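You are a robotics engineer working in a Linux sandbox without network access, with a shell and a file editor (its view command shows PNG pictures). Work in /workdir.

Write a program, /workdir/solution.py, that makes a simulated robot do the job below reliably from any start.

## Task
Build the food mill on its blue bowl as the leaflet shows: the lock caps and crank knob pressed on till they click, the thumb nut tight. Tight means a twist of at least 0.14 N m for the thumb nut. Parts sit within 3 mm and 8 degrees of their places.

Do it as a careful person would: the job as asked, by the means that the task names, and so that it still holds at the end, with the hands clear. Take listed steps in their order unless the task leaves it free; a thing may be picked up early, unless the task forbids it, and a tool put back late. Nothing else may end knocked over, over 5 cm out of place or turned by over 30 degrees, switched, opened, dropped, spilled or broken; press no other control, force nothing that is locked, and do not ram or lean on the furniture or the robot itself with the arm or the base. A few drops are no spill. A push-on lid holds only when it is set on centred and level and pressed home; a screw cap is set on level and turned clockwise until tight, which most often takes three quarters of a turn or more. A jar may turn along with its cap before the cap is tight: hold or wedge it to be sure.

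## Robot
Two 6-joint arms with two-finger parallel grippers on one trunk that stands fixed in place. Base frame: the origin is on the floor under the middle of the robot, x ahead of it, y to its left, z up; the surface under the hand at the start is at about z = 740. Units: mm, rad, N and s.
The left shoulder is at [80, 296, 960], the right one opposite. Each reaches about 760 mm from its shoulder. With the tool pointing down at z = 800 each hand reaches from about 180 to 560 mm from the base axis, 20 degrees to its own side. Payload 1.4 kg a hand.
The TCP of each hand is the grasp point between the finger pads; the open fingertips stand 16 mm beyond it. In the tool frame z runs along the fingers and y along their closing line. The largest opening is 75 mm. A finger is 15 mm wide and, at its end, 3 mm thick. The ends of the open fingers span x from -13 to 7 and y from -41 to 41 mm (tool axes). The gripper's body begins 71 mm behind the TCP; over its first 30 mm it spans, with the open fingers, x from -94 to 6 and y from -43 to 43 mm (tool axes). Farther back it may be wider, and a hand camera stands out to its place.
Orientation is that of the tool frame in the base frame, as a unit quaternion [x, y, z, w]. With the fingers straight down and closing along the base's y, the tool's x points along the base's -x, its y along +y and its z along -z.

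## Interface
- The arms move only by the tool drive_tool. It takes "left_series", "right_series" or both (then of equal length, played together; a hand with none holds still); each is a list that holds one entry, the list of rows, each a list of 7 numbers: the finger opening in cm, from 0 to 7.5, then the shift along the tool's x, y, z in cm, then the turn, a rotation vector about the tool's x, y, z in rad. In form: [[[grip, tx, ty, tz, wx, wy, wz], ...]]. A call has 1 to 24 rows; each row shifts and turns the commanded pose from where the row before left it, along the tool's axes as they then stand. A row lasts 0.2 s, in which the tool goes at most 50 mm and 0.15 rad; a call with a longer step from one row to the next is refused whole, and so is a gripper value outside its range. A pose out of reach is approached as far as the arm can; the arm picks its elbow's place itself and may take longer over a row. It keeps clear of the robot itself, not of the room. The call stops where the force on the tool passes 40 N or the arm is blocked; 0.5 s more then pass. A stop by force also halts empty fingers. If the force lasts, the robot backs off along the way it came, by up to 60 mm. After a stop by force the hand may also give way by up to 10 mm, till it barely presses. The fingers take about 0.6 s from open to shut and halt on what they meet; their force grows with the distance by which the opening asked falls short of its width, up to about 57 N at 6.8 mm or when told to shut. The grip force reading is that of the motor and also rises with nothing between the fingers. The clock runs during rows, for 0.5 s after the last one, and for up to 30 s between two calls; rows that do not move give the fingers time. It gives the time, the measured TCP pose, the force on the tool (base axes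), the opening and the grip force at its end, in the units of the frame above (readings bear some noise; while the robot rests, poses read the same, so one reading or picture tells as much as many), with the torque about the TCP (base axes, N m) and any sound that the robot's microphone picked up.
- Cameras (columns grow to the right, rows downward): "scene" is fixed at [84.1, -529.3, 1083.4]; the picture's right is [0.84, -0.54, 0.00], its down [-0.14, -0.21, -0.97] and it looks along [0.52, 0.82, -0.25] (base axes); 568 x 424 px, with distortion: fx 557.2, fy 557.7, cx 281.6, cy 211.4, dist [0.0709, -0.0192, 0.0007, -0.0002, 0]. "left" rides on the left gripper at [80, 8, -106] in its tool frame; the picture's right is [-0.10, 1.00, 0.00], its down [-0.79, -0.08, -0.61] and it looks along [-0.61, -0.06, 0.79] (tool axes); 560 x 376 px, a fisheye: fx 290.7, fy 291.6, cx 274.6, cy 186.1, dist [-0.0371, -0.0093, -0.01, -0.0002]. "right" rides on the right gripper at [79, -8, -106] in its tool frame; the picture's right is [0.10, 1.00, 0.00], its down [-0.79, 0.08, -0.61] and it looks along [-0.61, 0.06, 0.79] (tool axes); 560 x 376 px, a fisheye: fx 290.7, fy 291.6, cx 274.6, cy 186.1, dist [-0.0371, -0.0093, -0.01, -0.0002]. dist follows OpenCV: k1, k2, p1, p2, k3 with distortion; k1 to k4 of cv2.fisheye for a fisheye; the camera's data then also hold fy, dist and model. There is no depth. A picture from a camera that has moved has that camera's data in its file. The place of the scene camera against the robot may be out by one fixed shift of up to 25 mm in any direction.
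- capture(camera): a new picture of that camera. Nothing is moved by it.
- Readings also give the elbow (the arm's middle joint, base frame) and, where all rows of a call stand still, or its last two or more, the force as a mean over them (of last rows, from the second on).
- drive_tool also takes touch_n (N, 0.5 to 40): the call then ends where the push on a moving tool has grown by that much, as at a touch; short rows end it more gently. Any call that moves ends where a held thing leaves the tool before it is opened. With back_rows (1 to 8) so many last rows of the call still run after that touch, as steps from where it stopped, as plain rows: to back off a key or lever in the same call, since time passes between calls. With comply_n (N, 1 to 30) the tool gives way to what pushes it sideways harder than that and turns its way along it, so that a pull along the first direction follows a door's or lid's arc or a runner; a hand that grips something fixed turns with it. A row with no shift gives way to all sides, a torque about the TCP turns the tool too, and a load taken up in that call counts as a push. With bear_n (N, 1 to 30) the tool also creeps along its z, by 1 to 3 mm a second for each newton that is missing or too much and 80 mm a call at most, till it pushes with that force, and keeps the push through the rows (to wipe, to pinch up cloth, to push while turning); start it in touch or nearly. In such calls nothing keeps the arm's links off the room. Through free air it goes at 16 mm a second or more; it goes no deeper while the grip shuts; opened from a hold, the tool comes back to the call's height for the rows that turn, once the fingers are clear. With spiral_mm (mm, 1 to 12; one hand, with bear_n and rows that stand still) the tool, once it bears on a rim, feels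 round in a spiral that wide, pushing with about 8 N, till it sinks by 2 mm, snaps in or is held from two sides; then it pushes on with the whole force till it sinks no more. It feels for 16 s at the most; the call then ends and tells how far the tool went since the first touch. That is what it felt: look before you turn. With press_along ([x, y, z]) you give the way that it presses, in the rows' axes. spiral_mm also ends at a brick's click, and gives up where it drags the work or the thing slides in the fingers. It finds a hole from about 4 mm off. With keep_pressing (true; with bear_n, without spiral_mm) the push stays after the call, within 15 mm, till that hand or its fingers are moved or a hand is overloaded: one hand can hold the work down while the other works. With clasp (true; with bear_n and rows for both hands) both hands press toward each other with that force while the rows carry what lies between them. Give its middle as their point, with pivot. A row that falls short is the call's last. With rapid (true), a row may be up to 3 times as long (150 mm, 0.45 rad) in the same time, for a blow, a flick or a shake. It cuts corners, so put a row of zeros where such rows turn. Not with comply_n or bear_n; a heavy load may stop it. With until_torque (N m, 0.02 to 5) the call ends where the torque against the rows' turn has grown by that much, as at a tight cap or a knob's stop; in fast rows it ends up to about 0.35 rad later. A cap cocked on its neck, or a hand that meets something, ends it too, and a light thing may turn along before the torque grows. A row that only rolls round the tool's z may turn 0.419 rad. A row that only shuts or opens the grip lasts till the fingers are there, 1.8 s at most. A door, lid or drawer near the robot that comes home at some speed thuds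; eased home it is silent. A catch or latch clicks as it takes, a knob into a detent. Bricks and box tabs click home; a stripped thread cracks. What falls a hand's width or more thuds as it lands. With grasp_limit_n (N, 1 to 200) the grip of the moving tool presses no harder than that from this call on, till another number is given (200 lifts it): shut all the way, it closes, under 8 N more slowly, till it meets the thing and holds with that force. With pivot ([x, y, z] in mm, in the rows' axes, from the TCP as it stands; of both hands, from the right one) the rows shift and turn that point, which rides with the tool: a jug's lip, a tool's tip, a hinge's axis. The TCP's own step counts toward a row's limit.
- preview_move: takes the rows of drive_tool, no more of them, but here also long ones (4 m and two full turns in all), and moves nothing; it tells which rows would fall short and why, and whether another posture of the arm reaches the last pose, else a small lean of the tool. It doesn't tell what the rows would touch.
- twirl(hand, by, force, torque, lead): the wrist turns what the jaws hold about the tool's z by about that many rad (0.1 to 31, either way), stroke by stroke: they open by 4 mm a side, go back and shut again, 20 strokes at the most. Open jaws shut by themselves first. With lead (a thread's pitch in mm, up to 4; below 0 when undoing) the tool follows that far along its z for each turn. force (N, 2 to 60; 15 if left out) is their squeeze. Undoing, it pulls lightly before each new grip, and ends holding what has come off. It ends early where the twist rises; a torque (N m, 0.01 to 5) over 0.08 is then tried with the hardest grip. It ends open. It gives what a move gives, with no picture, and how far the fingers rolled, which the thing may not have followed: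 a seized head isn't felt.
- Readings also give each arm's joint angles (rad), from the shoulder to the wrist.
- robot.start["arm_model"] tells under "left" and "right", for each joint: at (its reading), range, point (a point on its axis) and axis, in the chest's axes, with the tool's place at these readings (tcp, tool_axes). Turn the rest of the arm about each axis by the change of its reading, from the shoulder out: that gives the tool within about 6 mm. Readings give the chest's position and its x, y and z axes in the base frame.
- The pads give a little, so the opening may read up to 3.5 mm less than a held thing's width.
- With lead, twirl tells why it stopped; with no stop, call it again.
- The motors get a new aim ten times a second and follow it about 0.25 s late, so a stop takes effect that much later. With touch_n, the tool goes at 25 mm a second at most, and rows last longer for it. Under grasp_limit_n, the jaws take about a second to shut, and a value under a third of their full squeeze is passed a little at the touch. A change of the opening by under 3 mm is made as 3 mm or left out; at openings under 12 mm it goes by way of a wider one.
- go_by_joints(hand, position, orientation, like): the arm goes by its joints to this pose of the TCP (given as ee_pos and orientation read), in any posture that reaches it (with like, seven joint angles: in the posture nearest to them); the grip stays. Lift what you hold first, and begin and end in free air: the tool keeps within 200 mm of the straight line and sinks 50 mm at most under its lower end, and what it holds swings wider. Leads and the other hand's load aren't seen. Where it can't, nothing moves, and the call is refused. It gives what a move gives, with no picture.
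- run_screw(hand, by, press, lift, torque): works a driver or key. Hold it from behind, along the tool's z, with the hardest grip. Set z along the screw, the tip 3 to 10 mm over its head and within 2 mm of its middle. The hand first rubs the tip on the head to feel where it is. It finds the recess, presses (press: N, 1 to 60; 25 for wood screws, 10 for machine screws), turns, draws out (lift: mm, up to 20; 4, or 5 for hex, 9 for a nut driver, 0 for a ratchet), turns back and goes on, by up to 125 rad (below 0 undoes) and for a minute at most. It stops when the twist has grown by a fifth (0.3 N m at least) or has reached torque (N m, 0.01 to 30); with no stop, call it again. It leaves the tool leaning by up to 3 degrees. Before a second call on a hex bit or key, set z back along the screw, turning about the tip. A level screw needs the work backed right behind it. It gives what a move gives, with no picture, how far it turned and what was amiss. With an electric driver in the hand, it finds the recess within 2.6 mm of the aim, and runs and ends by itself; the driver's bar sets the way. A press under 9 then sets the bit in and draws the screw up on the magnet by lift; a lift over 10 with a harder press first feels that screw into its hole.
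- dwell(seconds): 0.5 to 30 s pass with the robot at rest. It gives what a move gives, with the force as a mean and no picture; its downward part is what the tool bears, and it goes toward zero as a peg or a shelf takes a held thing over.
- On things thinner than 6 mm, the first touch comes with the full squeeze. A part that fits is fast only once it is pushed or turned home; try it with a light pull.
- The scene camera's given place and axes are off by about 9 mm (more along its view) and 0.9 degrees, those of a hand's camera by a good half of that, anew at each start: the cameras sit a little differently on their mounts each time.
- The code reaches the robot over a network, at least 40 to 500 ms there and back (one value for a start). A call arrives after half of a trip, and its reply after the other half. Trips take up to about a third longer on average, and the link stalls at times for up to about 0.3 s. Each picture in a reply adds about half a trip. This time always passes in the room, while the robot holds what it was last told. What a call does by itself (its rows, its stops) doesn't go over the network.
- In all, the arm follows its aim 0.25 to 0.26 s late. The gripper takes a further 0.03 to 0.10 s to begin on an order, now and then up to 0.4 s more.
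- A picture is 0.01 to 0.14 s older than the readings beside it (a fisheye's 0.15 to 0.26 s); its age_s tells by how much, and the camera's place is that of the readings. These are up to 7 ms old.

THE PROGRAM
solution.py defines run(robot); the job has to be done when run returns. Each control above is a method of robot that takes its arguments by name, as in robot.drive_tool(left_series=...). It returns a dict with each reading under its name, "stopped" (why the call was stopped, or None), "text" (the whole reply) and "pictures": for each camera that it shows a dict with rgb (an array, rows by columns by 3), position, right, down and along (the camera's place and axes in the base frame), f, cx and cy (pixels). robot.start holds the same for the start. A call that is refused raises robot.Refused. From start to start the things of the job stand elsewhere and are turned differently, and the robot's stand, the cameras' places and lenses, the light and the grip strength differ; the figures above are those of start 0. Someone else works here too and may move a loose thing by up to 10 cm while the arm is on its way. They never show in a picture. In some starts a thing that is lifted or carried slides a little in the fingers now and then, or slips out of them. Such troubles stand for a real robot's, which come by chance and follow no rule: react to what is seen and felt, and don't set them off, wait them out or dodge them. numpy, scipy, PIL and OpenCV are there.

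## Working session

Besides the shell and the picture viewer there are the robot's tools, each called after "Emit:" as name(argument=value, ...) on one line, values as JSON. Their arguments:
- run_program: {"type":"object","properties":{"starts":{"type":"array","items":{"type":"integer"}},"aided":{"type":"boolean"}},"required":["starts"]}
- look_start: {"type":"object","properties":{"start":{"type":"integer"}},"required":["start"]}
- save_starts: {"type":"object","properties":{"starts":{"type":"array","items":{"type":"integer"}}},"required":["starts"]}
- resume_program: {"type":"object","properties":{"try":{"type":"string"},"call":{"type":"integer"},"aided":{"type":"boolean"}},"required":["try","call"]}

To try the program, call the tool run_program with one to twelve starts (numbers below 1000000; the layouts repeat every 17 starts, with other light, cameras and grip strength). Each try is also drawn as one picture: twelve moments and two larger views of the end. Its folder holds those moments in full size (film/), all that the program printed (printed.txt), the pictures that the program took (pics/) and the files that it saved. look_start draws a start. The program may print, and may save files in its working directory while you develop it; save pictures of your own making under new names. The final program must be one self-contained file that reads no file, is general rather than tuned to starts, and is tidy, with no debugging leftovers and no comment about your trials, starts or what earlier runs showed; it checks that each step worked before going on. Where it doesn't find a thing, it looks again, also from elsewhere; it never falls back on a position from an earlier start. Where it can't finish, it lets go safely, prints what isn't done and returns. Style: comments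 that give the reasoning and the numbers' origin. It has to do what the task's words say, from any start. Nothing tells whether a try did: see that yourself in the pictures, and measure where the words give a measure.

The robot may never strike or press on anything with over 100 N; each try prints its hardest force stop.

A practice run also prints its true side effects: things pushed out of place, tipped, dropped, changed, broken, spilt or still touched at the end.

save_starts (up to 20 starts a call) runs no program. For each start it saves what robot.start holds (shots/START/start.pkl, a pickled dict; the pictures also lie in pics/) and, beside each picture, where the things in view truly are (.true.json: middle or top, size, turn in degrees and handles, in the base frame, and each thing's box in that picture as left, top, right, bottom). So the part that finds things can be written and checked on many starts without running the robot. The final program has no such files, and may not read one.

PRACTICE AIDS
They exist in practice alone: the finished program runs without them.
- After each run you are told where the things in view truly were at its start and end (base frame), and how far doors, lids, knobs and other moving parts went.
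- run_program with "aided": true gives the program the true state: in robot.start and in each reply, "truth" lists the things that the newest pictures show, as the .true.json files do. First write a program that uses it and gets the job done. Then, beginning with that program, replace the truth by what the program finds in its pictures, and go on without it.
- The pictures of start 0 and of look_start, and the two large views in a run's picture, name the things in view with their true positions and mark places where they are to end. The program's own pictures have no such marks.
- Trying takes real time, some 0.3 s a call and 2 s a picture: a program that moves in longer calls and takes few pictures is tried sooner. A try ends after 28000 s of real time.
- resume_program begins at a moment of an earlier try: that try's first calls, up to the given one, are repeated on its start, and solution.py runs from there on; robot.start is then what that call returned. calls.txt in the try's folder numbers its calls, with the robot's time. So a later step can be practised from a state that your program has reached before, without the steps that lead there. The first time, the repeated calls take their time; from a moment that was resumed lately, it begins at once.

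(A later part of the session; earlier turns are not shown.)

```bash
cd /workdir && cat src/g_hand* src/h_cell*
```

```text
# ----------------------------------------------------------------------------------------------
# Moving. Poses given to a hand are true poses; it works out the readings that belong to them.
# ----------------------------------------------------------------------------------------------

class Setback(Exception):
    """A step didn't go as planned; the text says what was seen or felt."""


class Reading:
    def __init__(self, read, q, opening):
        self.read, self.q, self.opening = read, q, opening


def camera_pose(picture):
    u, _, vt = np.linalg.svd(np.array([picture['right'], picture['down'], picture['along']]).T)
    return frame(u @ vt, picture['position'])


def aimed(heading, pitch):
    """The tool pointing down, then leaned forward by pitch and turned to the heading. The
    fingers close across the heading, and the camera is behind them."""
    return rot_z(heading) @ rot_y(-pitch) @ np.diag([-1.0, 1.0, -1.0])


def raised(T, by):
    return shift(z=by) @ T


class Hand(Tool):
    ROW_MM, ROW_RAD = 36.0, 0.12    # safely under a row's limits of 50 mm and 0.15 rad
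    # At rest in free air, friction keeps each joint within about this much of its aim.
    LAG = np.array([0.3, 0.7, 0.8, 1.0, 0.9, 1.0]) * DEG

    # N m per rad of each joint, measured by pushing on the table.
    STIFFNESS = np.array([220, 450, 300, 25, 20, 15])
    MOUNT = spreads((3.2, 3.2, 6.0), 0.4)       # the camera is off by "a good half" of 9 mm and 0.9 degrees
    SAG = 0.3                       # mm per N that the readings sink while the tool itself bears
    GIRTH = 44.0                    # the links stand out this far from their axes

    def __init__(self, cell, side):
        start = cell.robot.start
        super().__init__(cell.belief, Chain(start['arm_model'][side], np.array(start['chest position'])))
        self.cell, self.side = cell, side
        self.load, self.held_width = None, 0.0
        self.halted, self.bound_for = None, []
        self.take_in(start)
        self.aim, self.grip = self.state.q, self.state.opening
        self.given_mount = inv(self.state.read) @ camera_pose(start['pictures'][side])
        self.camera = Thing(cell.belief, 'camera', None, self.MOUNT, self, self.given_mount)

    def take_in(self, reply):
        key = self.side + '_'
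        if key + 'ee_pos' in reply:
            self.set_reading(frame(quaternion_matrix(reply[key + 'orientation']), reply[key + 'ee_pos']),
                             np.array(reply[key + 'joint angles'])[JOINTS], reply[key + 'opening'])
            self.force = np.array(reply.get(key + 'mean force', reply[key + 'wrist_force']))
            self.torque = np.array(reply[key + 'torque'])

    def set_reading(self, read, near, opening):
        q = self.chain.solve(read, near)
        self.state = Reading(read, near if q is None else q, opening)
        self.carry_slack(self.state.q)

    def heading_to(self, point):
        return math.atan2(point[1] - self.chain.foot[1], point[0] - self.chain.foot[0])

    def reach(self, T, near=None, margin=1.0):
        """Joint readings for the pose, if they keep the joints off their limits and the arm off
        the wall. Plans ask for the whole margin, so that corrections have some left."""
        q = self.joints_for(T, near)
        if self.chain.room(q) < 3 * DEG * margin:
            return None
        return q if self.chain.forward(q)[1][2:, 1].max() < self.cell.wall - self.GIRTH - 8 * margin else None

    def divide(self, q0, q1):
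        """Postures from q0 (left out) to q1 that lie at most a row apart."""
        n = 1
        while True:
            path = [q0 + (q1 - q0) * (i / n) for i in range(n + 1)]
            poses = [self.chain.pose(q) for q in path]
            steps = np.array([twist_of(inv(a) @ b) for a, b in zip(poses, poses[1:])])
            longest = max(norm(steps[:, :3]).max() / self.ROW_MM, norm(steps[:, 3:]).max() / self.ROW_RAD)
            if longest <= 1:
                return path[1:]
            n = max(n + 1, math.ceil(n * longest))

    def series(self, path):
        grip = float(np.clip(self.grip, 0, 75)) / 10
        poses = [self.chain.pose(q) for q in [self.aim, *path]]
        return {self.side + '_series': [[[grip] + (twist_of(inv(a) @ b) * (0.1, 0.1, 0.1, 1, 1, 1)).round(6).tolist()
                                         for a, b in zip(poses, poses[1:])]]}

    def allowed(self, path):
        """Whether the robot finds the path clear of its own stand and other arm."""
        some = path[::-math.ceil(len(path) / 24)][::-1]
        return 'every row' in self.cell.call('preview_move', **self.series(some))['text']

    def drive(self, path, wait=0, **options):
        """Moves the aim through the postures, then stands for 'wait' rows, in which the
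        joints creep closer to it. A stop leaves the aim where the arm is."""
        path = list(path)
        path = [q for a, b in zip([self.aim] + path, path) for q in self.divide(a, b)]
        path += [path[-1] if path else self.aim] * wait
        for chunk in np.array_split(np.array(path), math.ceil(len(path) / 24)):
            reply = self.cell.call('drive_tool', **self.series(chunk), **options)
            self.aim = chunk[-1]
            self.halted = reply['stopped'] or ('out of reach' in reply['text'] and 'out of reach')
            if self.halted:
                self.aim = self.state.q
                break

    def follow(self, path, wait=2):
        """A move through free air, which nothing should stop."""
        self.drive(path, wait)
        if self.halted:
            raise Setback(f'the {self.side} arm was stopped: {self.halted}')
        if wait > 1:
            self.aim = self.state.q + np.clip(self.aim - self.state.q, -self.LAG, self.LAG)

    def straight(self, T, step=FREE):
        """Postures along the straight line to T, the last one at T."""
        q = self.state.q
        T0 = self.pose_for(q)
        turn, way = turn_of(T0[:3, :3].T @ T[:3, :3]), T[:3, 3] - T0[:3, 3]
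        n = max(1, math.ceil(max(norm(way) / step, norm(turn) / (0.8 * self.ROW_RAD))))
        path = []
        for i in range(1, n + 1):
            q = self.reach(frame(T0[:3, :3] @ rot(turn * i / n), T0[:3, 3] + way * i / n), q, 0.1)
            if q is None:
                raise Setback(f'a pose is out of the {self.side} arm\'s reach')
            path.append(q)
        return path

    def arc(self, pose_at, a0, a1, step=6 * DEG):
        """Postures for the poses that a function gives from one angle (left out) to another."""
        q, path = self.state.q, []
        for a in np.linspace(a0, a1, 1 + max(1, math.ceil(abs(a1 - a0) / step)))[1:]:
            q = self.reach(pose_at(a), q, 0.1)
            if q is None:
                raise Setback(f'a turn is out of the {self.side} arm\'s reach')
            path.append(q)
        return path

    def keeping_lag(self, path):
        """The aims for a short path: joints that go on keep their lead, so nothing jumps."""
        return [q + self.aim - self.state.q for q in path]

    def line(self, T, step=20.0, wait=2):
        self.follow(self.keeping_lag(self.straight(T, step)), wait)

    def miss(self, T, point=(0, 0, 0)):
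        """How far a point of the tool's frame is from where the pose T would have it."""
        return apply(T, point) - apply(self.pose, point)

    def settle(self, T, point=(0, 0, 0), within=0.7, tries=5):
        """Corrects for friction until the point is there. A joint that breaks loose overshoots,
        so only part of the error is asked for each time."""
        for _ in range(tries):
            miss = self.miss(T, point)
            askew = norm(turn_of(T[:3, :3] @ self.pose[:3, :3].T))
            if norm(miss[:2]) < within and abs(miss[2]) < 1.5 * within and askew < 1.0 * DEG:
                return True
            # The wrist's joints stick the most, so they are left alone while they are near enough.
            step = self.straight(T if askew > 1.0 * DEG else shift(*miss) @ self.pose)[-1] - self.state.q
            if abs(step[0]) > 0.03 * DEG:
                step[0] += np.sign(step[0]) * max(0, self.PLAY[0] + np.sign(step[0]) * self.errors[24])
            self.follow([self.aim + 0.7 * step])
        return False

    def pushing(self, q, force, point=(0, 0, 10)):
        """The aim with which the soft joints, held at q, exert a force at a point of the tool."""
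        T, points, axes = self.chain.forward(q)
        return q + (np.cross((apply(T, point) - points) / 1000, force) * axes).sum(1) / self.STIFFNESS

    def set_grip(self, opening, **options):
        """Works the fingers, and lets them come to rest."""
        self.grip = opening
        self.drive([], 1, **options)
        self.drive([], 1)

    def emptied(self):
        return self.state.opening < 0.5 * self.held_width

    def photograph(self):
        """A picture is older than its readings, so it counts only if the arm has stood still."""
        for _ in range(3):
            before = self.state.read
            picture = self.cell.call('capture', camera=self.side)['pictures'][self.side]
            # The camera's place is given with more digits than the tool's.
            self.set_reading(camera_pose(picture) @ inv(self.given_mount), self.state.q, self.state.opening)
            if norm(self.state.read[:3, 3] - before[:3, 3]) < 0.4:
                break
        return View(picture, self, {hand: hand.state for hand in self.cell.hands})


# ----------------------------------------------------------------------------------------------
# The work cell: both hands, the parts, and what must be kept clear of.
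# ----------------------------------------------------------------------------------------------

PARTS = ['bowl', 'hopper', 'disc', 'rotor', 'spring', 'collar', 'bridge', 'cap', 'cap', 'crank', 'nut', 'knob']
NEAREST_WALL = 365.0                # until it is seen: the left shoulder itself needs this much room


class Cell:
    def __init__(self, robot):
        self.robot, self.belief = robot, Belief()
        self.left, self.right = self.hands = Hand(self, 'left'), Hand(self, 'right')
        self.parts = [Thing(self.belief, name, SHAPES[name]) for name in PARTS]
        self.clutter = []           # (shape, pose) of other things on the table
        self.front, self.wall = 200.0, NEAREST_WALL       # the table's near and left edges
        self.clicks = 0

    def call(self, control, **arguments):
        try:
            reply = getattr(self.robot, control)(**arguments)
        except self.robot.Refused as refusal:
            raise Setback(f'the robot refused a call: {refusal}') from refusal
        for hand in self.hands:
            hand.take_in(reply)
        self.clicks += any(sound in str(reply.get('heard')) for sound in ('snap', 'click'))
        return reply

    def other(self, hand):
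        return self.right if hand is self.left else self.left

    def part(self, name):
        return next(p for p in self.parts if p.name == name)

    def on_table(self, X, margin):
        wall = self.wall if self.wall > NEAREST_WALL else FREE
        return (X[..., 0] > self.front + margin) & (X[..., 1] < wall - margin)

    # ---- measuring

    def screens(self, view, but=()):
        """All shapes that may hide something, in the camera's frame."""
        into = inv(view.hand.camera.pose_at(view.states))
        found = [(p.shape, into @ p.pose_at(view.states)) for p in self.parts if p.known and p not in but]
        for hand, state in view.states.items():
            T = into @ hand.pose_at(view.states)
            found += gripper_shapes(T, state.opening) + [(BODY, T)] * (hand is not view.hand)
        return found

    def take_fit(self, view, node, fit):
        self.belief.update(view.hand.camera, node, *fit.evidence(), view.states)

    def overlay(self, view, part):
        """The part's edges where the view should show them."""
        pose = inv(view.hand.camera.pose_at(view.states)) @ part.pose_at(view.states)
        return Fit(view, part.shape, pose, self.screens(view, [part]))

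    def fit(self, view, node, shape, screens, doubt=0.0):
        pose, G = self.belief.between(view.hand.camera, node, view.states)
        fit = Fit(view, shape, pose, screens)
        return fit.refine(G @ self.belief.P @ G.T + fit.floor() + doubt ** 2 * np.diag([1, 1, 1, 0, 0, 0]))

    def measure_fingers(self, view):
        fit = self.fit(view, view.hand, FingerOutline(view.states[view.hand].opening), [])
        if fit.match > 0.6:
            self.take_fit(view, view.hand, fit)
        return fit

    def measure(self, view, things, least=0.45, doubt=0.0):
        """Fits the things in turn and takes in the good fits; gives all the fits. With 'doubt',
        one that fits badly is sought that many mm farther off."""
        for hand, state in view.states.items():
            hand.carry_slack(state.q)
        fits = {}
        for thing in things:
            screens = self.screens(view, [thing])
            fit = self.fit(view, thing, thing.shape, screens)
            if doubt and fit.match < 0.6 and fit.seen > 0.3 and thing is not view.hand.load:
                wider = self.fit(view, thing, thing.shape, screens, doubt)
                if wider.match > max(0.6, fit.match + 0.12):
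                    fit = wider
                    self.admit_surprise(view.hand, thing, doubt)
            fit.good = fit.match > least and fit.seen > 0.12 and len(fit.X) > 15
            if fit.good:
                self.take_fit(view, thing, fit)
            fits[thing] = fit
        return fits

    def admit_surprise(self, hand, thing, mm):
        """The thing is farther off than the estimate allows: it has moved, or the arm is misjudged."""
        self.belief.P[hand.slots[18:21], hand.slots[18:21]] += (mm / 2) ** 2
        while isinstance(thing.parent, Thing):
            thing = thing.parent
        if thing.parent is None:
            self.belief.loosen(thing, spreads((mm, mm, 0), 0), shift(*thing.middle))

    def calibrate(self, views):
        """Fits the parts on the table in all the views once more, and starts the estimate over."""
        def prior():
            deviation, P = np.zeros(len(self.belief.P)), np.zeros_like(self.belief.P)
            for hand in self.hands:
                slots = np.concatenate([hand.slots, hand.camera.slots])
                deviation[slots] = np.concatenate([hand.errors, twist_of(inv(hand.given_mount) @ hand.camera.local)])
                P[np.ix_(slots, slots)] = block_diag(hand.prior, np.diag(hand.MOUNT ** 2))
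            for part in self.parts:
                A = adjoint(inv(part.pose) @ shift(*part.middle)) * spreads((30, 30, 0.15), (0.1, 0.1, 8))
                P[np.ix_(part.slots, part.slots)] = A @ A.T
            return deviation, P

        pictures = []
        for view in views:
            fits = {p: self.fit(view, p, p.shape, self.screens(view, [p]), 2.0) for p in self.parts if p.known}
            fits = {p: fit for p, fit in fits.items() if fit.match > 0.65 and fit.seen > 0.5 and fit.scale < 1.8}
            fingers = self.fit(view, view.hand, FingerOutline(view.states[view.hand].opening), [])
            if fingers.match > 0.6:
                fits[view.hand] = fingers
            pictures.append((view.hand, view.states, [(node, *fit.evidence()) for node, fit in fits.items()]))
        for hand in self.hands:
            hand.nudge(-hand.errors * (np.arange(26) >= 18))
        self.belief.start_over(prior, pictures)

    def look(self, hand, things=()):
        """Takes a picture and measures the things. The large parts nearby that stand still go
        first: they tell where the camera is."""
        view = hand.photograph()
        eye = hand.camera.pose
        marks = [p for p in self.parts if p.known and p not in things and p.shape.radius > 30
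                 and (p.parent is None or isinstance(p.parent, Thing) and p.name in ('hopper', 'bridge'))
                 and norm(p.middle - eye[:3, 3]) < 400 and angle_between(p.middle - eye[:3, 3], eye[:3, 2]) < 55 * DEG]
        view.fits = self.measure(view, marks, 0.55, 4.0)
        view.fits.update(self.measure(view, things, 0.45, 4.0))
        return view

    # ---- keeping clear

    def obstacles(self, but, hand=None):
        """Shapes in the way, with the inverse of their poses; for a hand, the other one too,
        where it is and where it is bound for."""
        found = [(p.shape, p.pose) for p in self.parts if p.known and p is not but]
        return [(shape, inv(pose)) for shape, pose in found + self.clutter] + (self.other_hand(hand) if hand else [])

    def other_hand(self, hand):
        other = self.other(hand)
        return [(shape, inv(pose)) for T in [other.pose] + other.bound_for
                for shape, pose in gripper_shapes(T, other.state.opening) + [(BODY, T)]]

    def clearance(self, T, wrist, opening, obstacles, load=None, enough=25.0, table=True):
        """Least distance from the room of a gripper at T, with its wrist's balls and the points
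        'load' in its frame."""
        cloud = gripper_cloud(opening) if load is None else np.vstack([gripper_cloud(opening), load])
        least = enough
        for points, radius in [(cloud, 0.0)] + HAND_BALLS + wrist:
            X = apply(T, points)
            least = min(least, self.wall - X[:, 1].max() - radius)
            if table or radius:
                least = min(least, X[:, 2].min() - TABLE - radius)
            centre = X.mean(0)
            size = norm(X - centre).max() + radius
            for shape, into in obstacles:
                if norm(apply(into, centre) - shape.middle) < size + shape.radius + least:
                    least = min(least, shape.clearance(apply(into, X), least + radius) - radius)
        return least

    def load_points(self, hand):
        return None if hand.load is None else apply(hand.load.local, hand.load.shape.cloud)

    def travel(self, hand, T, grip=None, wait=2):
        """Goes to T: directly by the joints if that is clear, else over the lowest clear height."""
        goal = hand.reach(T)
        if goal is None:
            raise Setback(f'a pose is out of the {hand.side} arm\'s reach')
        obstacles, load, start = self.obstacles(hand.load, hand), self.load_points(hand), hand.pose
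        opening = max(hand.state.opening, grip or 0)
        ends = [self.clearance(P, hand.chain.wrist(q), opening, obstacles, load) for P, q in ((start, hand.state.q), (T, goal))]
        best = None
        for height in (0, 790, 820, 850, 880, 910, 940, 970):
            stations = self.stations(hand, hand.state.q, goal, height)
            path = [q for a, b in zip(stations, stations[1:]) for q in hand.divide(a, b)]
            spare = 25.0
            for q in path[:-1]:
                P = hand.pose_for(q)
                # Under way the joints trail by up to 15 mm; near the ends, the ends' room must do.
                wanted = min([18.0] + [end - 2 + 0.15 * norm(P[:3, 3] - E[:3, 3]) for end, E in zip(ends, (start, T))])
                spare = min(spare, self.clearance(P, hand.chain.wrist(q), opening, obstacles, load) - wanted)
                if best is not None and spare < best[0]:
                    break
            if (best is None or spare > best[0]) and hand.allowed(path):
                best = spare, stations
                if spare >= 0:
                    break
        if best is None or best[0] < -12:
            raise Setback(f'no clear way for the {hand.side} arm')
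        if grip is not None:
            hand.grip = grip
        hand.follow(best[1][1:], wait)

    def stations(self, hand, q0, q1, height):
        """Postures for a way that keeps over that height: up, across and down. A long move by
        the joints sags in between, so it is propped up on the way."""
        ends = [self.above(hand, q, height) for q in (q0, q1)]
        n = 1 + int(norm(ends[1] - ends[0]) / 0.6)
        between = [self.above(hand, ends[0] + (ends[1] - ends[0]) * i / n, height) for i in range(1, n)]
        found = [q0]
        for q in [ends[0], *between, ends[1], q1]:
            found += [q] * (q is not found[-1])
        return found

    def above(self, hand, q, height):
        """The posture lifted to that height; drawn in and leaned forward as far as reach asks."""
        T = hand.pose_for(q)
        if T[2, 3] < height - 5:
            inward = unit((hand.chain.foot - T[:3, 3]) * (1, 1, 0))
            for back, lean in ((0, 0), (25, 0), (0, 10), (50, 10), (0, 25), (80, 25), (120, 40)):
                lifted = hand.reach(frame(rot(cross(UP, inward) * lean * DEG) @ T[:3, :3],
                                          T[:3, 3] + inward * back + UP * (height - T[2, 3])), q)
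                if lifted is not None:
                    return lifted
        return q

    def park(self, hand):
        """Out of the other arm's way, high in front of its own shoulder."""
        T = frame(aimed(0, 10 * DEG), (330, 290 if hand is self.left else -310, 930))
        if norm(hand.miss(T)) > 30:
            self.travel(hand, T, wait=0)

    def hand_for(self, point, divide=-20):
        """The hand on the point's side of a y, with the other one out of its way."""
        hand = self.left if point[1] > divide else self.right
        self.park(self.other(hand))
        return hand

    def go_see(self, hand, point, distance, pitch, grip=None, heading=None):
        """Brings the point into the free part of the picture, 22 degrees off the tool's z, with
        the tool leaned as near to 'pitch' as reach and room allow."""
        heading = hand.heading_to(point) if heading is None else heading
        obstacles, load = self.obstacles(hand.load, hand), self.load_points(hand)
        options = itertools.product((0, 8, -8, 16, 24, 32, 40, 50), (0, 15, -15, 30, -30), (0, 40, 80))
        for lean, aside, farther in sorted(options, key=lambda o: abs(o[0]) + 0.8 * abs(o[1]) + 0.4 * o[2]):
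            R = aimed(heading + aside * DEG, pitch + lean * DEG)
            sight = R @ rot_y(-22 * DEG) @ UP
            T = frame(R, point - (distance + farther) * sight - R @ hand.camera.local[:3, 3])
            q = hand.reach(T)
            if (q is not None and self.clearance(T, hand.chain.wrist(q), grip or hand.grip, obstacles, load) > 20
                    and hand.allowed([q])):
                return self.travel(hand, T, grip)
        raise Setback(f'the {hand.side} arm finds no place to look from')
```

```bash
cd /workdir && cat src/i_find*
```

```text
# ----------------------------------------------------------------------------------------------
# Finding things. Colour, mapped onto the table, suggests where a part may be; its edges decide.
# ----------------------------------------------------------------------------------------------

# Each part's colour against the table's, so that neither light nor camera matters: bounds on the
# logarithms of brightness, of red over green, and of yellow over blue.
GREY = ((-0.8, 2), (-0.2, 0.02), (-0.35, -0.055))
GOLD = ((-1.5, 2), (-0.05, 0.34), (0.3, 1.5))
ANY = (-9, 9)
TINTS = {'bowl': (ANY, (-0.8, -0.2), (-1.2, -0.35)), 'bridge': (ANY, (0.42, 1.4), (0, 0.8)),
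         'hopper': GREY, 'disc': GREY, 'crank': GREY, 'rotor': GREY, 'nut': GOLD, 'collar': GOLD,
         'knob': ((-2, -0.15), (0.07, 0.38), (0.04, 0.4)), 'cap': ((-3, -0.8), (-0.3, 0.08), (-0.35, 0.1)),
         'spring': ((-1.3, -0.25), (-0.3, 0.04), (-0.35, -0.035)),
         'table': ((-0.65, 0.4), (-0.055, 0.055), (-0.06, 0.1)), 'shade': ((-3, -0.15), ANY, ANY)}
SOFTNESS = np.array([0.06, 0.012, 0.015], np.float32)
# The wall's place isn't known at first, so the overview keeps the left arm inside its shoulder.
OVERVIEW = [(340, 280), (560, 280), (560, 110), (340, 110), (340, -170), (580, -150), (560, 30), (340, 30)]
MAP_STEP = 2.5
MAP_X, MAP_Y = np.arange(190, 800, MAP_STEP), np.arange(-380, 640, MAP_STEP)


def map_points(z, every=1):
    x, y = np.meshgrid(MAP_X[::every], MAP_Y[::every], indexing='ij')
    return np.stack([x, y, np.full(x.shape, TABLE + z)], -1).astype(np.float32)


def draw(mask, shape, to_pixels):
    for solid in shape.solids:
        cv2.fillConvexPoly(mask, cv2.convexHull(np.round(to_pixels(solid.hull_points())).astype(np.int32)), 1)
    return mask


def grown(mask, by):
    return cv2.dilate(mask, cv2.getStructuringElement(cv2.MORPH_ELLIPSE, (2 * by + 1, 2 * by + 1)))


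def tint_of(light):
    red, green, blue = np.moveaxis(np.log(light + 0.003) / 2, -1, 0)
    return np.stack([(red + green + blue) / 3, red - green, (red + green) / 2 - blue], -1)


class Clutter:
    """Whatever else stands on the table, as a grid of distances."""

    def __init__(self, occupied, step):
        self.step, self.gaps = step, ndimage.distance_transform_edt(~occupied) * step - step / 2
        self.corner = np.array([MAP_X[0], MAP_Y[0], TABLE + step / 2])
        self.middle, self.radius = self.corner, FREE

    def clearance(self, X, enough):
        return min(enough, ndimage.map_coordinates(self.gaps, ((X - self.corner) / self.step).T, order=1, cval=enough).min())


class Finder:
    def __init__(self, cell):
        self.cell, self.belief = cell, cell.belief
        self.table_tints = {}

    # ---- maps of the table

    def open_pixels(self, view):
        """1 where a pixel shows neither a gripper nor a part that is accounted for."""
        mask = np.zeros(view.rgb.shape[:2], np.uint8)
        for shape, pose in self.cell.screens(view):
            if apply(pose, shape.points)[:, 2].min() > 0:
                draw(mask, shape, lambda X: view.pixel(apply(pose, X)))
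        return 1 - grown(mask, 4).astype(np.float32)

    def maps(self, views, names, grids):
        """For each grid of points: how much they look like each of the names, as a mean over the
        views in which near ones count more; and how well the points were seen (0 to 1)."""
        totals = [0] * len(grids)
        for view in views:
            layers = np.dstack([self.likeness(view, name) for name in names] + [np.ones_like(view.light[..., 0])])
            layers *= self.open_pixels(view)[..., None]
            for i, X in enumerate(grids):
                x = apply(inv(view.hand.camera.pose_at(view.states)), X)
                uv = view.pixel(x)
                totals[i] += view.sample(layers, uv) * (view.inside(uv) * np.minimum(300 / norm(x), 1) ** 4)[..., None]
        return [(t[..., :-1] / np.maximum(t[..., -1:], 1e-6), np.minimum(t[..., -1] / 0.15, 1)) for t in totals]

    def table_tint(self, views):
        """The usual colour in a stretch that is table wherever the robot stands."""
        X = map_points(0, 4)
        X = X[(np.abs(X[..., 0] - 480) < 140) & (np.abs(X[..., 1] - 100) < 280)]
        samples = []
        for view in views:
            uv = view.pixel(apply(inv(view.hand.camera.pose_at(view.states)), X))
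            u, v = uv[view.inside(uv)].astype(int).T
            samples.append(tint_of(view.light[v, u])[self.open_pixels(view)[v, u] > 0])
        return np.median(np.vstack(samples), 0)

    def tints(self, view):
        """The picture's colours against those of the bare table around each pixel."""
        if view.tints is None:
            tints = tint_of(view.light) - self.table_tints[view.hand]
            bare = self.open_pixels(view) * np.exp(-0.5 * ((tints / (0.7, 0.03, 0.035)) ** 2).sum(2))
            layers = np.dstack([tints * bare[..., None], bare]).astype(np.float32)
            local = cv2.GaussianBlur(layers, (0, 0), 14) + 0.03 * layers.mean((0, 1)) + (0, 0, 0, 1e-6)
            view.tints = (tints - local[..., :3] / local[..., 3:]).astype(np.float32)
        return view.tints

    def likeness(self, view, name):
        low, high = np.array(TINTS[name], np.float32).T
        within = np.minimum(self.tints(view) - low, high - self.tints(view)) / SOFTNESS
        return (0.5 + 0.5 * np.tanh(within.min(2) / 2))

    def measure_table(self, views):
        """Finds the table's near edge, where its colour ends, and its left edge: a dark gap
        right in front of the wall."""
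        (likeness, seen), = self.maps(views, ('table', 'shade'), [map_points(0)])
        middle = np.abs(MAP_Y - 100) < 200
        bare = (likeness[..., 0] * seen)[:, middle].sum(1) / (seen[:, middle].sum(1) + 1)
        self.cell.front = MAP_X[(bare < 0.5) & (MAP_X < 400)].max(initial=MAP_X[0]) + MAP_STEP
        rows = (MAP_X > self.cell.front + 10) & (MAP_X < 620)
        shade = (likeness[..., 1] * seen)[rows].sum(0) / (seen[rows].sum(0) + 10)
        line = np.convolve(shade, [1 / 4] * 4 + [-1 / 4] * 4, 'same') * (MAP_Y > NEAREST_WALL) * (MAP_Y < 625)
        if line.max() > 0.25:
            self.cell.wall = MAP_Y[line.argmax()]

    def map_clutter(self, views):
        """Marks as taken the space that no view sees through to the table, up to 60 mm high."""
        grids = [map_points(z, 2) for z in np.arange(2.5, 60, 5)]
        maps = self.maps(views, ['table'], grids)
        taken = np.stack([(likeness[..., 0] < 0.12) & (seen > 0.9) for likeness, seen in maps], -1)
        taken = np.logical_and.accumulate(taken, -1) & self.cell.on_table(grids[0], 10)[..., None]
        taken = ndimage.binary_opening(taken, np.ones((3, 3, 1)))
        for part in self.cell.parts:
            if part.known:      # its shadow is no obstacle
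                taken[norm(grids[0] - part.middle * (1, 1, 0) - TABLE * UP) < min(part.shape.spread + 14, 75)] = False
        self.cell.clutter = [(Clutter(np.pad(taken, ((0, 0), (0, 0), (0, 6))), 2 * MAP_STEP), np.eye(4))]

    # ---- parts

    def suggestions(self, name, rest, views, around, reach):
        """Poses at which the part's footprint has its colour, with bare table around it."""
        shape = SHAPES[name]
        points = apply(rest, shape.points)
        widest = points[norm(points[:, :2]) > 0.9 * norm(points[:, :2]).max(), 2].max()
        X = map_points(widest)
        (likeness, seen), = self.maps(views, (name, 'table'), [X])
        layers = np.dstack([likeness * seen[..., None], seen]).astype(np.float32)
        half = int(norm(points[:, :2]).max() / MAP_STEP) + 6
        oblong = lies(rest) or name in ('bridge', 'crank')
        yaws = np.arange(0, math.pi, min(20 * DEG, 8 / shape.radius)) if oblong else [0.0]
        scores, ranks = [], []
        for yaw in yaws:
            T = frame(rot_z(yaw)) @ rest
            inside = draw(np.zeros((2 * half + 1,) * 2, np.uint8), shape, lambda P: apply(T, P)[:, 1::-1] / MAP_STEP + half)
            ring = grown(inside, 5) - grown(inside, 2)
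            a, b = (cv2.filter2D(layers, -1, (k / k.sum()).astype(np.float32)) for k in (inside, ring))
            scores.append(a[..., 0] / np.maximum(a[..., 2], 0.6) * (b[..., 1] + 0.05) / (b[..., 2] + 0.1))
            # The edge of something larger, such as the leaflet, has the colour around it too.
            ranks.append(scores[-1] * (scores[-1] > 0.2) * (1 - b[..., 0] / (b[..., 2] + 0.1)) ** 2)
        rank = np.max(ranks, 0) * (norm(X[..., :2] - around) < reach) * self.cell.on_table(X, -8)
        found, least = [], max(0.08, 0.4 * rank.max())
        while len(found) < 5 and rank.max() > least:
            i = np.unravel_index(rank.argmax(), rank.shape)
            k = np.argmax([r[i] for r in ranks])
            found.append((scores[k][i], frame(rot_z(yaws[k]), (*X[i][:2], TABLE)) @ rest))
            rank[norm(X - X[i]) < shape.spread + 12] = 0
        return found

    def lay(self, part, pose, mm, degrees):
        """Takes the part to rest on the table about there."""
        self.belief.put(part, None, pose, np.full(6, 1e-3))
        self.belief.loosen(part, spreads((mm, mm, 0.15), (0.1, 0.1, degrees)), shift(*apply(pose, part.shape.middle)))

    def plain_views(self, part, views):
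        """The views that show most of the part, best first."""
        fits = [(self.cell.overlay(view, part), view) for view in views]
        return [view for fit, view in sorted(fits, key=lambda f: -f[0].seen ** 2 / f[0].scale)
                if fit.seen > 0.55 and fit.scale < 1.7]

    def likely_turns(self, part, views, period, step):
        """The turns about its z with which the part's edges lie best on the views', best first."""
        turns = np.arange(0, period, step)
        scores = np.zeros(len(turns))
        for view in views:
            pose, screens = self.belief.between(view.hand.camera, part, view.states)[0], self.cell.screens(view, [part])
            for i, turn in enumerate(turns):
                fit = Fit(view, part.shape, pose @ frame(rot_z(turn)), screens)
                if len(fit.X) > 10:
                    uv, normals, _ = fit.project()
                    scores[i] += view.edge_score(uv, normals)
        peaks = np.flatnonzero((scores >= np.roll(scores, 1)) & (scores >= np.roll(scores, -1)))
        return turns[peaks[np.argsort(-scores[peaks])]]

    def find_turn(self, part, views):
        """Finds how far a part on the shaft has turned along with it; gives whether the views
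        show that. A turn that hides much of the part would fit by its hub alone."""
        before, best = self.belief.snapshot(), (0.62, None)
        plain = 0.4 if any(p.parent is part for p in self.cell.parts) else 0.7
        for turn in self.likely_turns(part, views, 2 * math.pi, 4 * DEG)[:5]:
            self.belief.spin(part.parent, turn)
            self.belief.loosen(part.parent, spreads(0, (0, 0, 8)))
            fits = [self.cell.measure(view, [part])[part] for view in views]
            matches = [fit.match for fit in fits if fit.seen > plain]
            if matches and np.mean(matches) > best[0]:
                best = np.mean(matches), self.belief.snapshot()
            self.belief.restore(before)
        self.belief.restore(best[1] or before)
        return best[1] is not None

    def judge(self, part, pose, views):
        """Takes the part to be at the pose, and gives how well its edges then agree with the views."""
        before = self.belief.snapshot()
        self.lay(part, pose, 3 + 0.06 * part.shape.radius, 8)
        views = self.plain_views(part, views)[:3]
        if part.name in ('hopper', 'rotor') and views:
            # Their colour shows only the middle; the ears and blades then tell the turn.
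            for view in views:
                self.cell.measure(view, [part])
            pose = part.pose @ frame(rot_z(self.likely_turns(part, views, math.pi, 6 * DEG)[0]))
            self.belief.restore(before)
            self.lay(part, pose, 3, 8)
        matches = [self.cell.measure(view, [part])[part].match for view in views]
        return (sum(matches) + 0.25) / (len(matches) + 0.5)

    def find(self, part, views, around=(0, 0), reach=FREE, rests=None):
        """Looks for the part in the views; gives whether it was found."""
        part.known = False
        # Edges and colour must agree; more so for a cap, which has the spring's outline.
        before, best = self.belief.snapshot(), (1.25 if part.name == 'cap' else 1.0, None)
        for rest in rests or [lying(part.name) if part.name == 'knob' else standing(part.name)]:
            for colour, pose in self.suggestions(part.name, rest, views, around, reach):
                middle = apply(pose, part.shape.middle)
                for turn in (0, math.pi) if part.name == 'crank' else (0,):
                    match = self.judge(part, turning(middle, turn) @ pose, views)
                    if match > 0.66 and match + colour > best[0]:
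                        best = match + colour, self.belief.snapshot()
                    self.belief.restore(before)
        if best[1]:
            self.belief.restore(best[1])
        return part.known

    def find_all(self, views):
        """Looks for each missing part, the plainest first: they calibrate the views for the rest."""
        for _ in range(2):
            for name in ('bowl', 'bridge', 'disc', 'hopper', 'rotor', 'nut', 'collar', 'knob', 'crank', 'cap', 'spring'):
                if name == 'hopper':
                    self.measure_table(views)
                for part in self.cell.parts:
                    if part.name == name and not part.known:
                        self.find(part, views)

    # ---- going to look

    def sweep(self, points, distance=310):
        """Pictures of the table about the points, each taken by the nearer arm."""
        cell, views = self.cell, []
        for x, y in points:
            hand = cell.hand_for((x, y), 70)
            try:
                # Two openings in turn show where the camera sits on the gripper.
                cell.go_see(hand, np.array([x, y, TABLE]), distance, (10 if x > 450 else -5) * DEG, 40 if hand.grip > 60 else 75)
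            except Setback:
                continue
            views.append(hand.photograph())
            cell.measure_fingers(views[-1])
        return views

    def outskirts(self):
        y = max(self.cell.wall - 100, 300)
        return [(350, y), (500, y), (640, 330), (660, 100), (680, -120), (420, -260)]

    def survey(self):
        """Finds the table's edges, the parts, and what else stands about."""
        views = self.sweep(OVERVIEW)
        for hand in self.cell.hands:
            self.table_tints[hand] = self.table_tint([view for view in views if view.hand is hand])
        self.find_all(views)
        for points in (self.outskirts()[:2], self.outskirts()[2:]):
            if not all(part.known for part in self.cell.parts):
                views += self.sweep(points)
                self.find_all(views)
        self.cell.calibrate(views)
        self.map_clutter(views)
        # Nothing is carried about while a part may stand unseen in the way.
        for part in self.cell.parts:
            if not part.known:
                self.search(part)

    def search(self, part, rests=None):
        """Looks for a part that isn't where it was: nearby first, then all over the table."""
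        x, y = part.middle[:2]
        nearby = [(x, y), (x + 60, y + 50), (x - 50, y - 50)] if part.known else []
        views = self.sweep(nearby, 270)
        if views and self.find(part, views, (x, y), 170, rests):
            return
        for points in (OVERVIEW, self.outskirts()):
            views += self.sweep(points)
            if self.find(part, views, rests=rests):
                return
        raise Setback(f'the {part.name} is nowhere to be seen')

    def confirm(self, hand, part):
        """Looks at a loose part and its neighbours from close by; gives whether it is still there."""
        cell = self.cell
        cell.go_see(hand, part.middle, 230, 15 * DEG, 75)
        near = [p for p in cell.parts if p.known and p.parent is None and p is not part and norm(p.middle - part.middle) < 170]
        self.belief.loosen(part, spreads((1.5, 1.5, 0), (0, 0, 2)), shift(*part.middle))
        view = cell.look(hand, sorted(near, key=lambda p: -p.shape.radius) + [part])
        for thing in near:
            fit = view.fits[thing]
            if fit.seen > 0.7 and fit.match < 0.35 and not any(p.parent is thing for p in cell.parts):
                before = self.belief.snapshot()
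                if not self.find(thing, [view], thing.middle[:2], 130):
                    self.belief.restore(before)
        return view.fits[part].match > 0.55

    def orient(self, hand, part):
        """Tells which end of a lying part has the bore: from the front it shows as a dark spot."""
        axis, heading = math.atan2(part.pose[1, 2], part.pose[0, 2]), hand.heading_to(part.middle)
        for aside in (0.7, 1.0, 0.4):
            self.cell.go_see(hand, part.middle, 210, 25 * DEG, 75, heading + aside * wrap(axis - heading, math.pi))
            view = self.cell.look(hand, [part])
            T = view.fits[part].pose
            eye, height = inv(T)[:3, 3], part.shape.height
            end = height * (eye[2] > height / 2)
            if view.fits[part].good and abs(unit(eye - end * UP)[2]) > 0.42:
                core, face = (view.sample(view.light, view.pixel(apply(T, np.vstack(
                    [sample_circle(0, 0, end, r, 1)[0] for r in radii])))[None]).mean() for radii in ((1, 2.2), (6.3, 7.3)))
                # A bore gives under 0.15 of the face's light, a closed end over 0.55.
                if (core < 0.35 * face) != (end == 0):
                    self.lay(part, turning(part.middle, math.pi) @ part.pose, 1.5, 3)
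                    self.cell.measure(view, [part])
                return
        raise Setback(f'the ends of the {part.name} can\'t be told apart')
```

```bash
cd /workdir && cat src/j_carry*
```

```text
# ----------------------------------------------------------------------------------------------
# Taking a part up and putting it down.
# ----------------------------------------------------------------------------------------------

ROUND = [i * 15 * DEG for i in range(24)]
# The turns about its axis that leave a part the same for the fingers.
TURNS = {'hopper': [0, math.pi], 'bridge': [0, math.pi], 'crank': [0]}
# Width between the fingers, height of the fingertips over the foot, and top of the gripped wall.
PINCH = {'disc': (11, 11, 28), 'rotor': (11, 52, 77), 'spring': (15, 7, 20), 'collar': (22, 2, 10),
         'bridge': (22, 2, 10), 'cap': (16.5, 5, 16.5), 'crank': (22.5, 2, 10), 'nut': (26.5, 11, 21.5),
         'knob': (22, 14, 31.5)}
PADS = shift(z=10)                  # the middle of a pinch, in the tool's frame
HARDEST = 200                       # as a limit of the grip's force, this lifts it
AWKWARD = 22                        # beyond this strain, a part is first moved to a better place


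class Hold:
    """A way to hold a part: the tool's pose in the part's frame."""

    def __init__(self, tool, width, cost, slant=np.zeros(3)):
        self.tool, self.width, self.cost = tool, width, cost
        self.slant = slant          # sideways part of the way in, for each mm of its height

    def turned(self, turn):
        R = rot_z(turn)
        return Hold(frame(R) @ self.tool, self.width, self.cost, R @ self.slant)

    def at(self, pose, back=0.0):
        """The tool's pose for a part's pose, drawn back along the way in."""
        return raised(pose @ shift(*self.slant * back) @ self.tool, back)


def pinch(pitch, tips, top):
    """The tool's pose for gripping an upright wall on the z axis. The fingers' lowest corner is
    at the height 'tips', and the middle of the pads meets the middle of the wall they cover."""
    R = aimed(0, pitch)
    z = tips - min((R @ (x, 0, 16))[2] for x in (FINGER_FRONT, FINGER_SECTIONS[0][1]))
    covered = min(top - tips, 24)
    pad = R @ (-0.15 * covered, 0, 16 - covered / 2)
    return frame(R, (-pad[0], 0, z))


def holds_for(name, pose):
    if lies(pose):
        # Taken with the tool leaned back, it stands upright once the tool leans forward.
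        width, along = 2 * SHAPES[name].spread, 0.1 * SHAPES[name].height
        return [Hold(inv(lying(name)) @ frame(rot_z(heading), (along, 0, 0)) @ pinch(p * DEG, 2, width), width, cost)
                for p, cost in ((-30, 0), (-22, 1), (-14, 2), (0, 3), (12, 2), (22, 1), (35, 2)) for heading in (0, math.pi)]
    # Leaned by 22 degrees, a finger is symmetric about the vertical and needs the least room.
    pitches = [(p * DEG, abs(p - 22) / 8) for p in (22, 30, 12, 38, 46, 0)]
    if name == 'hopper':
        # By the wall, which leans out by 21 degrees and is 57 mm from the axis 14 mm under the rim.
        found = []
        for bearing, side, (pitch, cost) in itertools.product(range(45, 136, 15), (1, -1), pitches[:4]):
            wall = frame(rot_z((bearing - 90 * side) * DEG)) @ frame(rot_x(-side * 21 * DEG), (0, side * 55.7, 55))
            found.append(Hold(wall @ pinch(pitch, -12, 14), 3.5, cost + abs(bearing - 90) / 45,
                              wall[:3, 2] / wall[2, 2] - UP))
        return found
    width, tips, top = PINCH[name]
    bearings = (0, 20, -20, 180, 160, 200) if name == 'crank' else (0,)
    found = [Hold(frame(rot_z(b * DEG)) @ pinch(pitch, tips, top), width, cost + abs(wrap(b, 180)) / 20)
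             for pitch, cost in pitches for b in bearings]
    if name == 'crank':
        # Where there is no room at its hub, it is first moved by its pin.
        found += [Hold(frame(rot_z(b), (PIN_X, 0, 0)) @ pinch(pitch, 11, 26), 8, AWKWARD + cost)
                  for pitch, cost in pitches[:5] for b in ROUND[::2]]
    return found


class Porter:
    """Plans holds and carries them out."""

    def __init__(self, cell, finder):
        self.cell, self.belief, self.finder = cell, cell.belief, finder
        self.shunned = []           # tool poses at which a grasp has failed

    # ---- planning

    def strain(self, hand, hold, pose, obstacles, spare, back):
        """How awkward it is to hold a part at that pose with the fingers 'spare' mm open, and to
        come or go by 'back' mm; endless if it can't be done."""
        T = hold.at(pose)
        q = hand.reach(T)
        if q is None:
            return FREE
        room = min(hand.chain.room(q), hand.chain.room(hand.reach(hold.at(pose, back), q)))
        if room < 0:
            return FREE
        wrist = hand.chain.wrist(q)
        gap = min(self.cell.clearance(hold.at(pose, b), wrist, hold.width + spare, obstacles, enough=12, table=False)
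                  for b in (0, 12, 30))
        if gap < 1.5:
            return FREE
        failures = sum(norm(twist_of(inv(S) @ T) / spreads(12, 12)) < 1 for S in self.shunned)
        return 0.5 * (12 - gap) + 0.4 * max(0, 12 - room / DEG) + abs(q[5]) + abs(q[4] - math.pi / 2) + 6 * failures

    def options(self, hand, hold, name, poses, obstacles, spare, back):
        """Over the poses and the part's turns, easiest first: (strain, turned hold, pose)."""
        found = []
        for pose, turn in itertools.product(poses, [0] if lies(poses[0]) else TURNS.get(name, ROUND)):
            option = hold.turned(turn)
            T = option.at(pose)
            aside = abs(wrap(yaw_of(T @ frame(rot_z(math.pi / 2))) - math.pi / 2 - hand.heading_to(T[:3, 3])))
            found.append((aside, option, pose))
        weighed = []
        for aside, option, pose in sorted(found, key=lambda f: f[0]):
            if aside < min([110 * DEG] + [w[0] + 0.5 for w in weighed]):
                weighed.append((self.strain(hand, option, pose, obstacles, spare, back), option, pose))
        return sorted((w for w in weighed if w[0] < FREE), key=lambda w: w[0])

    def plan(self, hand, part, goals, rise, start=None):
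        """The easiest way from the part's pose, or from a supposed one, to one of the goals:
        (cost, hold at the start, the part's pose at the goal for that same hold)."""
        pose = part.pose if start is None else start
        others = self.cell.obstacles(part)
        best = FREE, None, None
        for hold in sorted(holds_for(part.name, pose), key=lambda h: h.cost):
            takings = hold.cost < best[0] and self.options(
                hand, hold, part.name, [pose], others + [(part.shape, inv(pose))], 20, 45)
            givings = takings and self.options(hand, hold, part.name, goals, others, 8, rise)
            for there, taken, _ in takings if givings else []:
                here, given, goal = givings[0]
                cost = hold.cost + there + here
                # Only the robot knows where its own body and other arm are in the way.
                if cost < best[0] and (start is not None or hand.allowed([hand.reach(taken.at(pose, b)) for b in (45, 0)])):
                    best = cost, taken, given.at(goal) @ inv(taken.tool)
        return best

    def free_poses(self, part, rest):
        """For each place that both arms reach, the best first: the poses in which the part can
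        rest there with room for the fingers."""
        others = self.cell.obstacles(part)

        def room(X):
            return min(shape.clearance(apply(into, X), 90) for shape, into in others)

        spots = []
        for x, y in itertools.product(range(300, 601, 20), range(-140, 241, 20)):
            gap = room(np.array([(x, y, TABLE + z) for z in (3, 15, 30, 60)], float))
            if gap > 20 and x > self.cell.front + 25:
                spots.append((math.hypot(x - 390, y - 70) / 30 + max(0, 45 + min(part.shape.spread, 45) - gap) / 4, x, y))
        for _, x, y in sorted(spots):
            poses = [frame(rot_z(a), (x, y, TABLE)) @ rest for a in (ROUND[::2] if part.name in TURNS or lies(rest) else [0])]
            clouds = [apply(pose, part.shape.cloud) for pose in poses]
            poses = [pose for pose, X in zip(poses, clouds) if self.cell.on_table(X, 15).all() and room(X) > 12]
            if poses:
                yield poses

    # ---- holding

    def close_on(self, hand, part, hold, force):
        cell = self.cell
        self.shunned.append(hold.at(part.pose))
        span = min(hold.width + 24, 75)
        cell.travel(hand, hold.at(part.pose, 45), max(span, 45))
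        for back in (14, 1):
            if not cell.look(hand, [part]).fits[part].good:
                raise Setback(f'the {part.name} is not where it was seen')
            hand.grip = span
            hand.line(hold.at(part.pose, back), step=6 + back)
        hand.settle(hold.at(part.pose), (0, 0, 12), within=1.0)
        hand.set_grip(0, grasp_limit_n=force)
        # The pads give, so the opening reads up to 3.5 mm short of the width.
        if not max(hold.width - 4.5, 1.5) < hand.state.opening < hold.width + 2.5:
            raise Setback(f'the fingers closed to {hand.state.opening} mm on the {part.name}')
        self.shunned.pop()

    def grasp(self, hand, part, hold):
        self.close_on(hand, part, hold, HARDEST)
        if part.parent is None:
            part.last_rest = part.pose
        self.belief.attach(part, hand)
        hand.load, hand.held_width = part, hand.state.opening
        # The pads centre the part and square it up; along them it stays where it was.
        self.belief.loosen(part, spreads((0.4, 2, 0.4), (3, 1, 3)), hand.pose @ PADS)
        self.belief.assume(hand, part, inv(hold.tool), spreads((FREE, 0.3, FREE), (1, FREE, 1)), hold.tool @ PADS)

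    def pick(self, hand, part, hold, lift=35):
        self.grasp(hand, part, hold)
        hand.line(raised(hand.pose, lift))
        self.check_load(hand)

    def check_load(self, hand, things=()):
        """Measures how the part lies in the fingers by now, and the things too."""
        part = hand.load
        if hand.emptied():
            raise Setback(f'the {part.name} has slipped out of the fingers')
        self.belief.loosen(part, spreads((0.7, 0.05, 0.7), (0.2, 2, 0.2)), hand.pose @ PADS)
        before = self.belief.snapshot()
        view = self.cell.look(hand, [*things, part])
        # A part that is mostly hidden, deep in the hopper, tells nothing either way.
        if view.fits[part].match < 0.6 and view.fits[part].seen > 0.25:
            first = self.belief.snapshot()
            self.belief.restore(before)
            self.belief.loosen(part, spreads((4, 0.2, 4), (0.5, 10, 0.5)), hand.pose @ PADS)
            if self.cell.measure(view, [*things, part])[part].match < view.fits[part].match + 0.05:
                self.belief.restore(first)
                if not view.fits[part].good:
                    raise Setback(f'the {part.name} can\'t be made out in the fingers')
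        return view

    def tool_for(self, hand, pose):
        """The tool's pose that gives the held part this pose."""
        return pose @ inv(hand.load.local)

    def hover(self, hand, pose, within):
        """Brings the held part's foot there."""
        T = self.tool_for(hand, pose)
        hand.line(T, 12)
        hand.settle(T, hand.load.local[:3, 3], within)

    def lower(self, hand, pose):
        """Lowers the held part toward the pose until it bears on something, and gives how high
        over the pose that is. In free air friction changes the force read by up to 3 N."""
        def height():
            return hand.load.pose[2, 3] - pose[2, 3]

        free, planned, level = hand.force[2], hand.straight(self.tool_for(hand, raised(pose, height())))[-1], height()
        while level > -9 and hand.force[2] < free + 4:
            level -= 3
            q = hand.straight(self.tool_for(hand, raised(pose, level)))[-1]
            hand.drive([hand.aim + q - planned + 0.6 * (planned - hand.state.q)], 2)
            planned = q
            if hand.halted or hand.emptied():
                raise Setback(f'lowering the {hand.load.name} was stopped: {hand.halted}')
        return height() + hand.SAG * (hand.force[2] - free)

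    def feel(self, hand, pose):
        """Feels for the hole in a spiral, and gives the height over the pose afterwards. The
        spiral is wide, because the loose shaft leans along by up to 3 mm before anything slides."""
        hand.drive([], 2, bear_n=5, spiral_mm=6, press_along=(-hand.pose[2, :3]).tolist())
        hand.aim = hand.state.q
        return hand.load.pose[2, 3] - pose[2, 3] + 5 * hand.SAG

    def let_go(self, hand, parent, spare=10, back=40):
        part = hand.load
        hand.aim = hand.state.q
        self.belief.attach(part, parent)
        hand.load = None
        hand.set_grip(hand.state.opening + spare)
        hand.line(raised(hand.pose, back))

    def set_down(self, hand, pose):
        part = hand.load
        self.cell.travel(hand, self.tool_for(hand, raised(pose, 30)))
        self.check_load(hand)
        self.hover(hand, raised(pose, 5), 1.5)
        self.lower(hand, pose)
        self.let_go(hand, None, 14)
        self.belief.loosen(part, spreads(2, 3))
        self.belief.assume(None, part, pose, spreads((FREE, FREE, 0.15), (0.1, 0.1, FREE)), frame(pose[:3, :3].T))
        self.cell.look(hand, [part])

    # ---- fetching

    def locate(self, part):
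        """Makes sure where a part is just now."""
        if not (part.known and self.finder.confirm(self.cell.hand_for(part.middle), part)):
            self.finder.search(part)
        if lies(part.pose):
            self.finder.orient(self.cell.hand_for(part.middle), part)

    def approach(self, part, goals, rise):
        """Gets the part to where the left hand can take it to one of the goals; gives the hold
        and that goal."""
        cell = self.cell
        self.locate(part)
        cell.park(cell.right)
        cost, hold, goal = self.plan(cell.left, part, goals, rise)
        if cost > AWKWARD and part.parent is None and self.bring_near(part, goals, rise):
            cell.park(cell.right)
            cost, hold, goal = self.plan(cell.left, part, goals, rise)
        if hold is None:
            raise Setback(f'there is no way to hold the {part.name}')
        return hold, goal

    def bring_near(self, part, goals, rise):
        """Moves the part to where the left hand can take it well; gives whether there was a way."""
        cell = self.cell
        cell.park(cell.left)
        rest = lying(part.name) if lies(part.pose) else standing(part.name)
        for poses in itertools.islice(self.free_poses(part, rest), 10):
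            poses = [p for p in poses if self.plan(cell.left, part, goals, rise, p)[0] < AWKWARD]
            if poses:
                _, hold, pose, hand = min(((*self.plan(h, part, poses, 35), h) for h in cell.hands), key=lambda p: p[0])
                if hold is not None:
                    self.pick(hand, part, hold)
                    self.set_down(hand, pose)
                    return True
        return False
```

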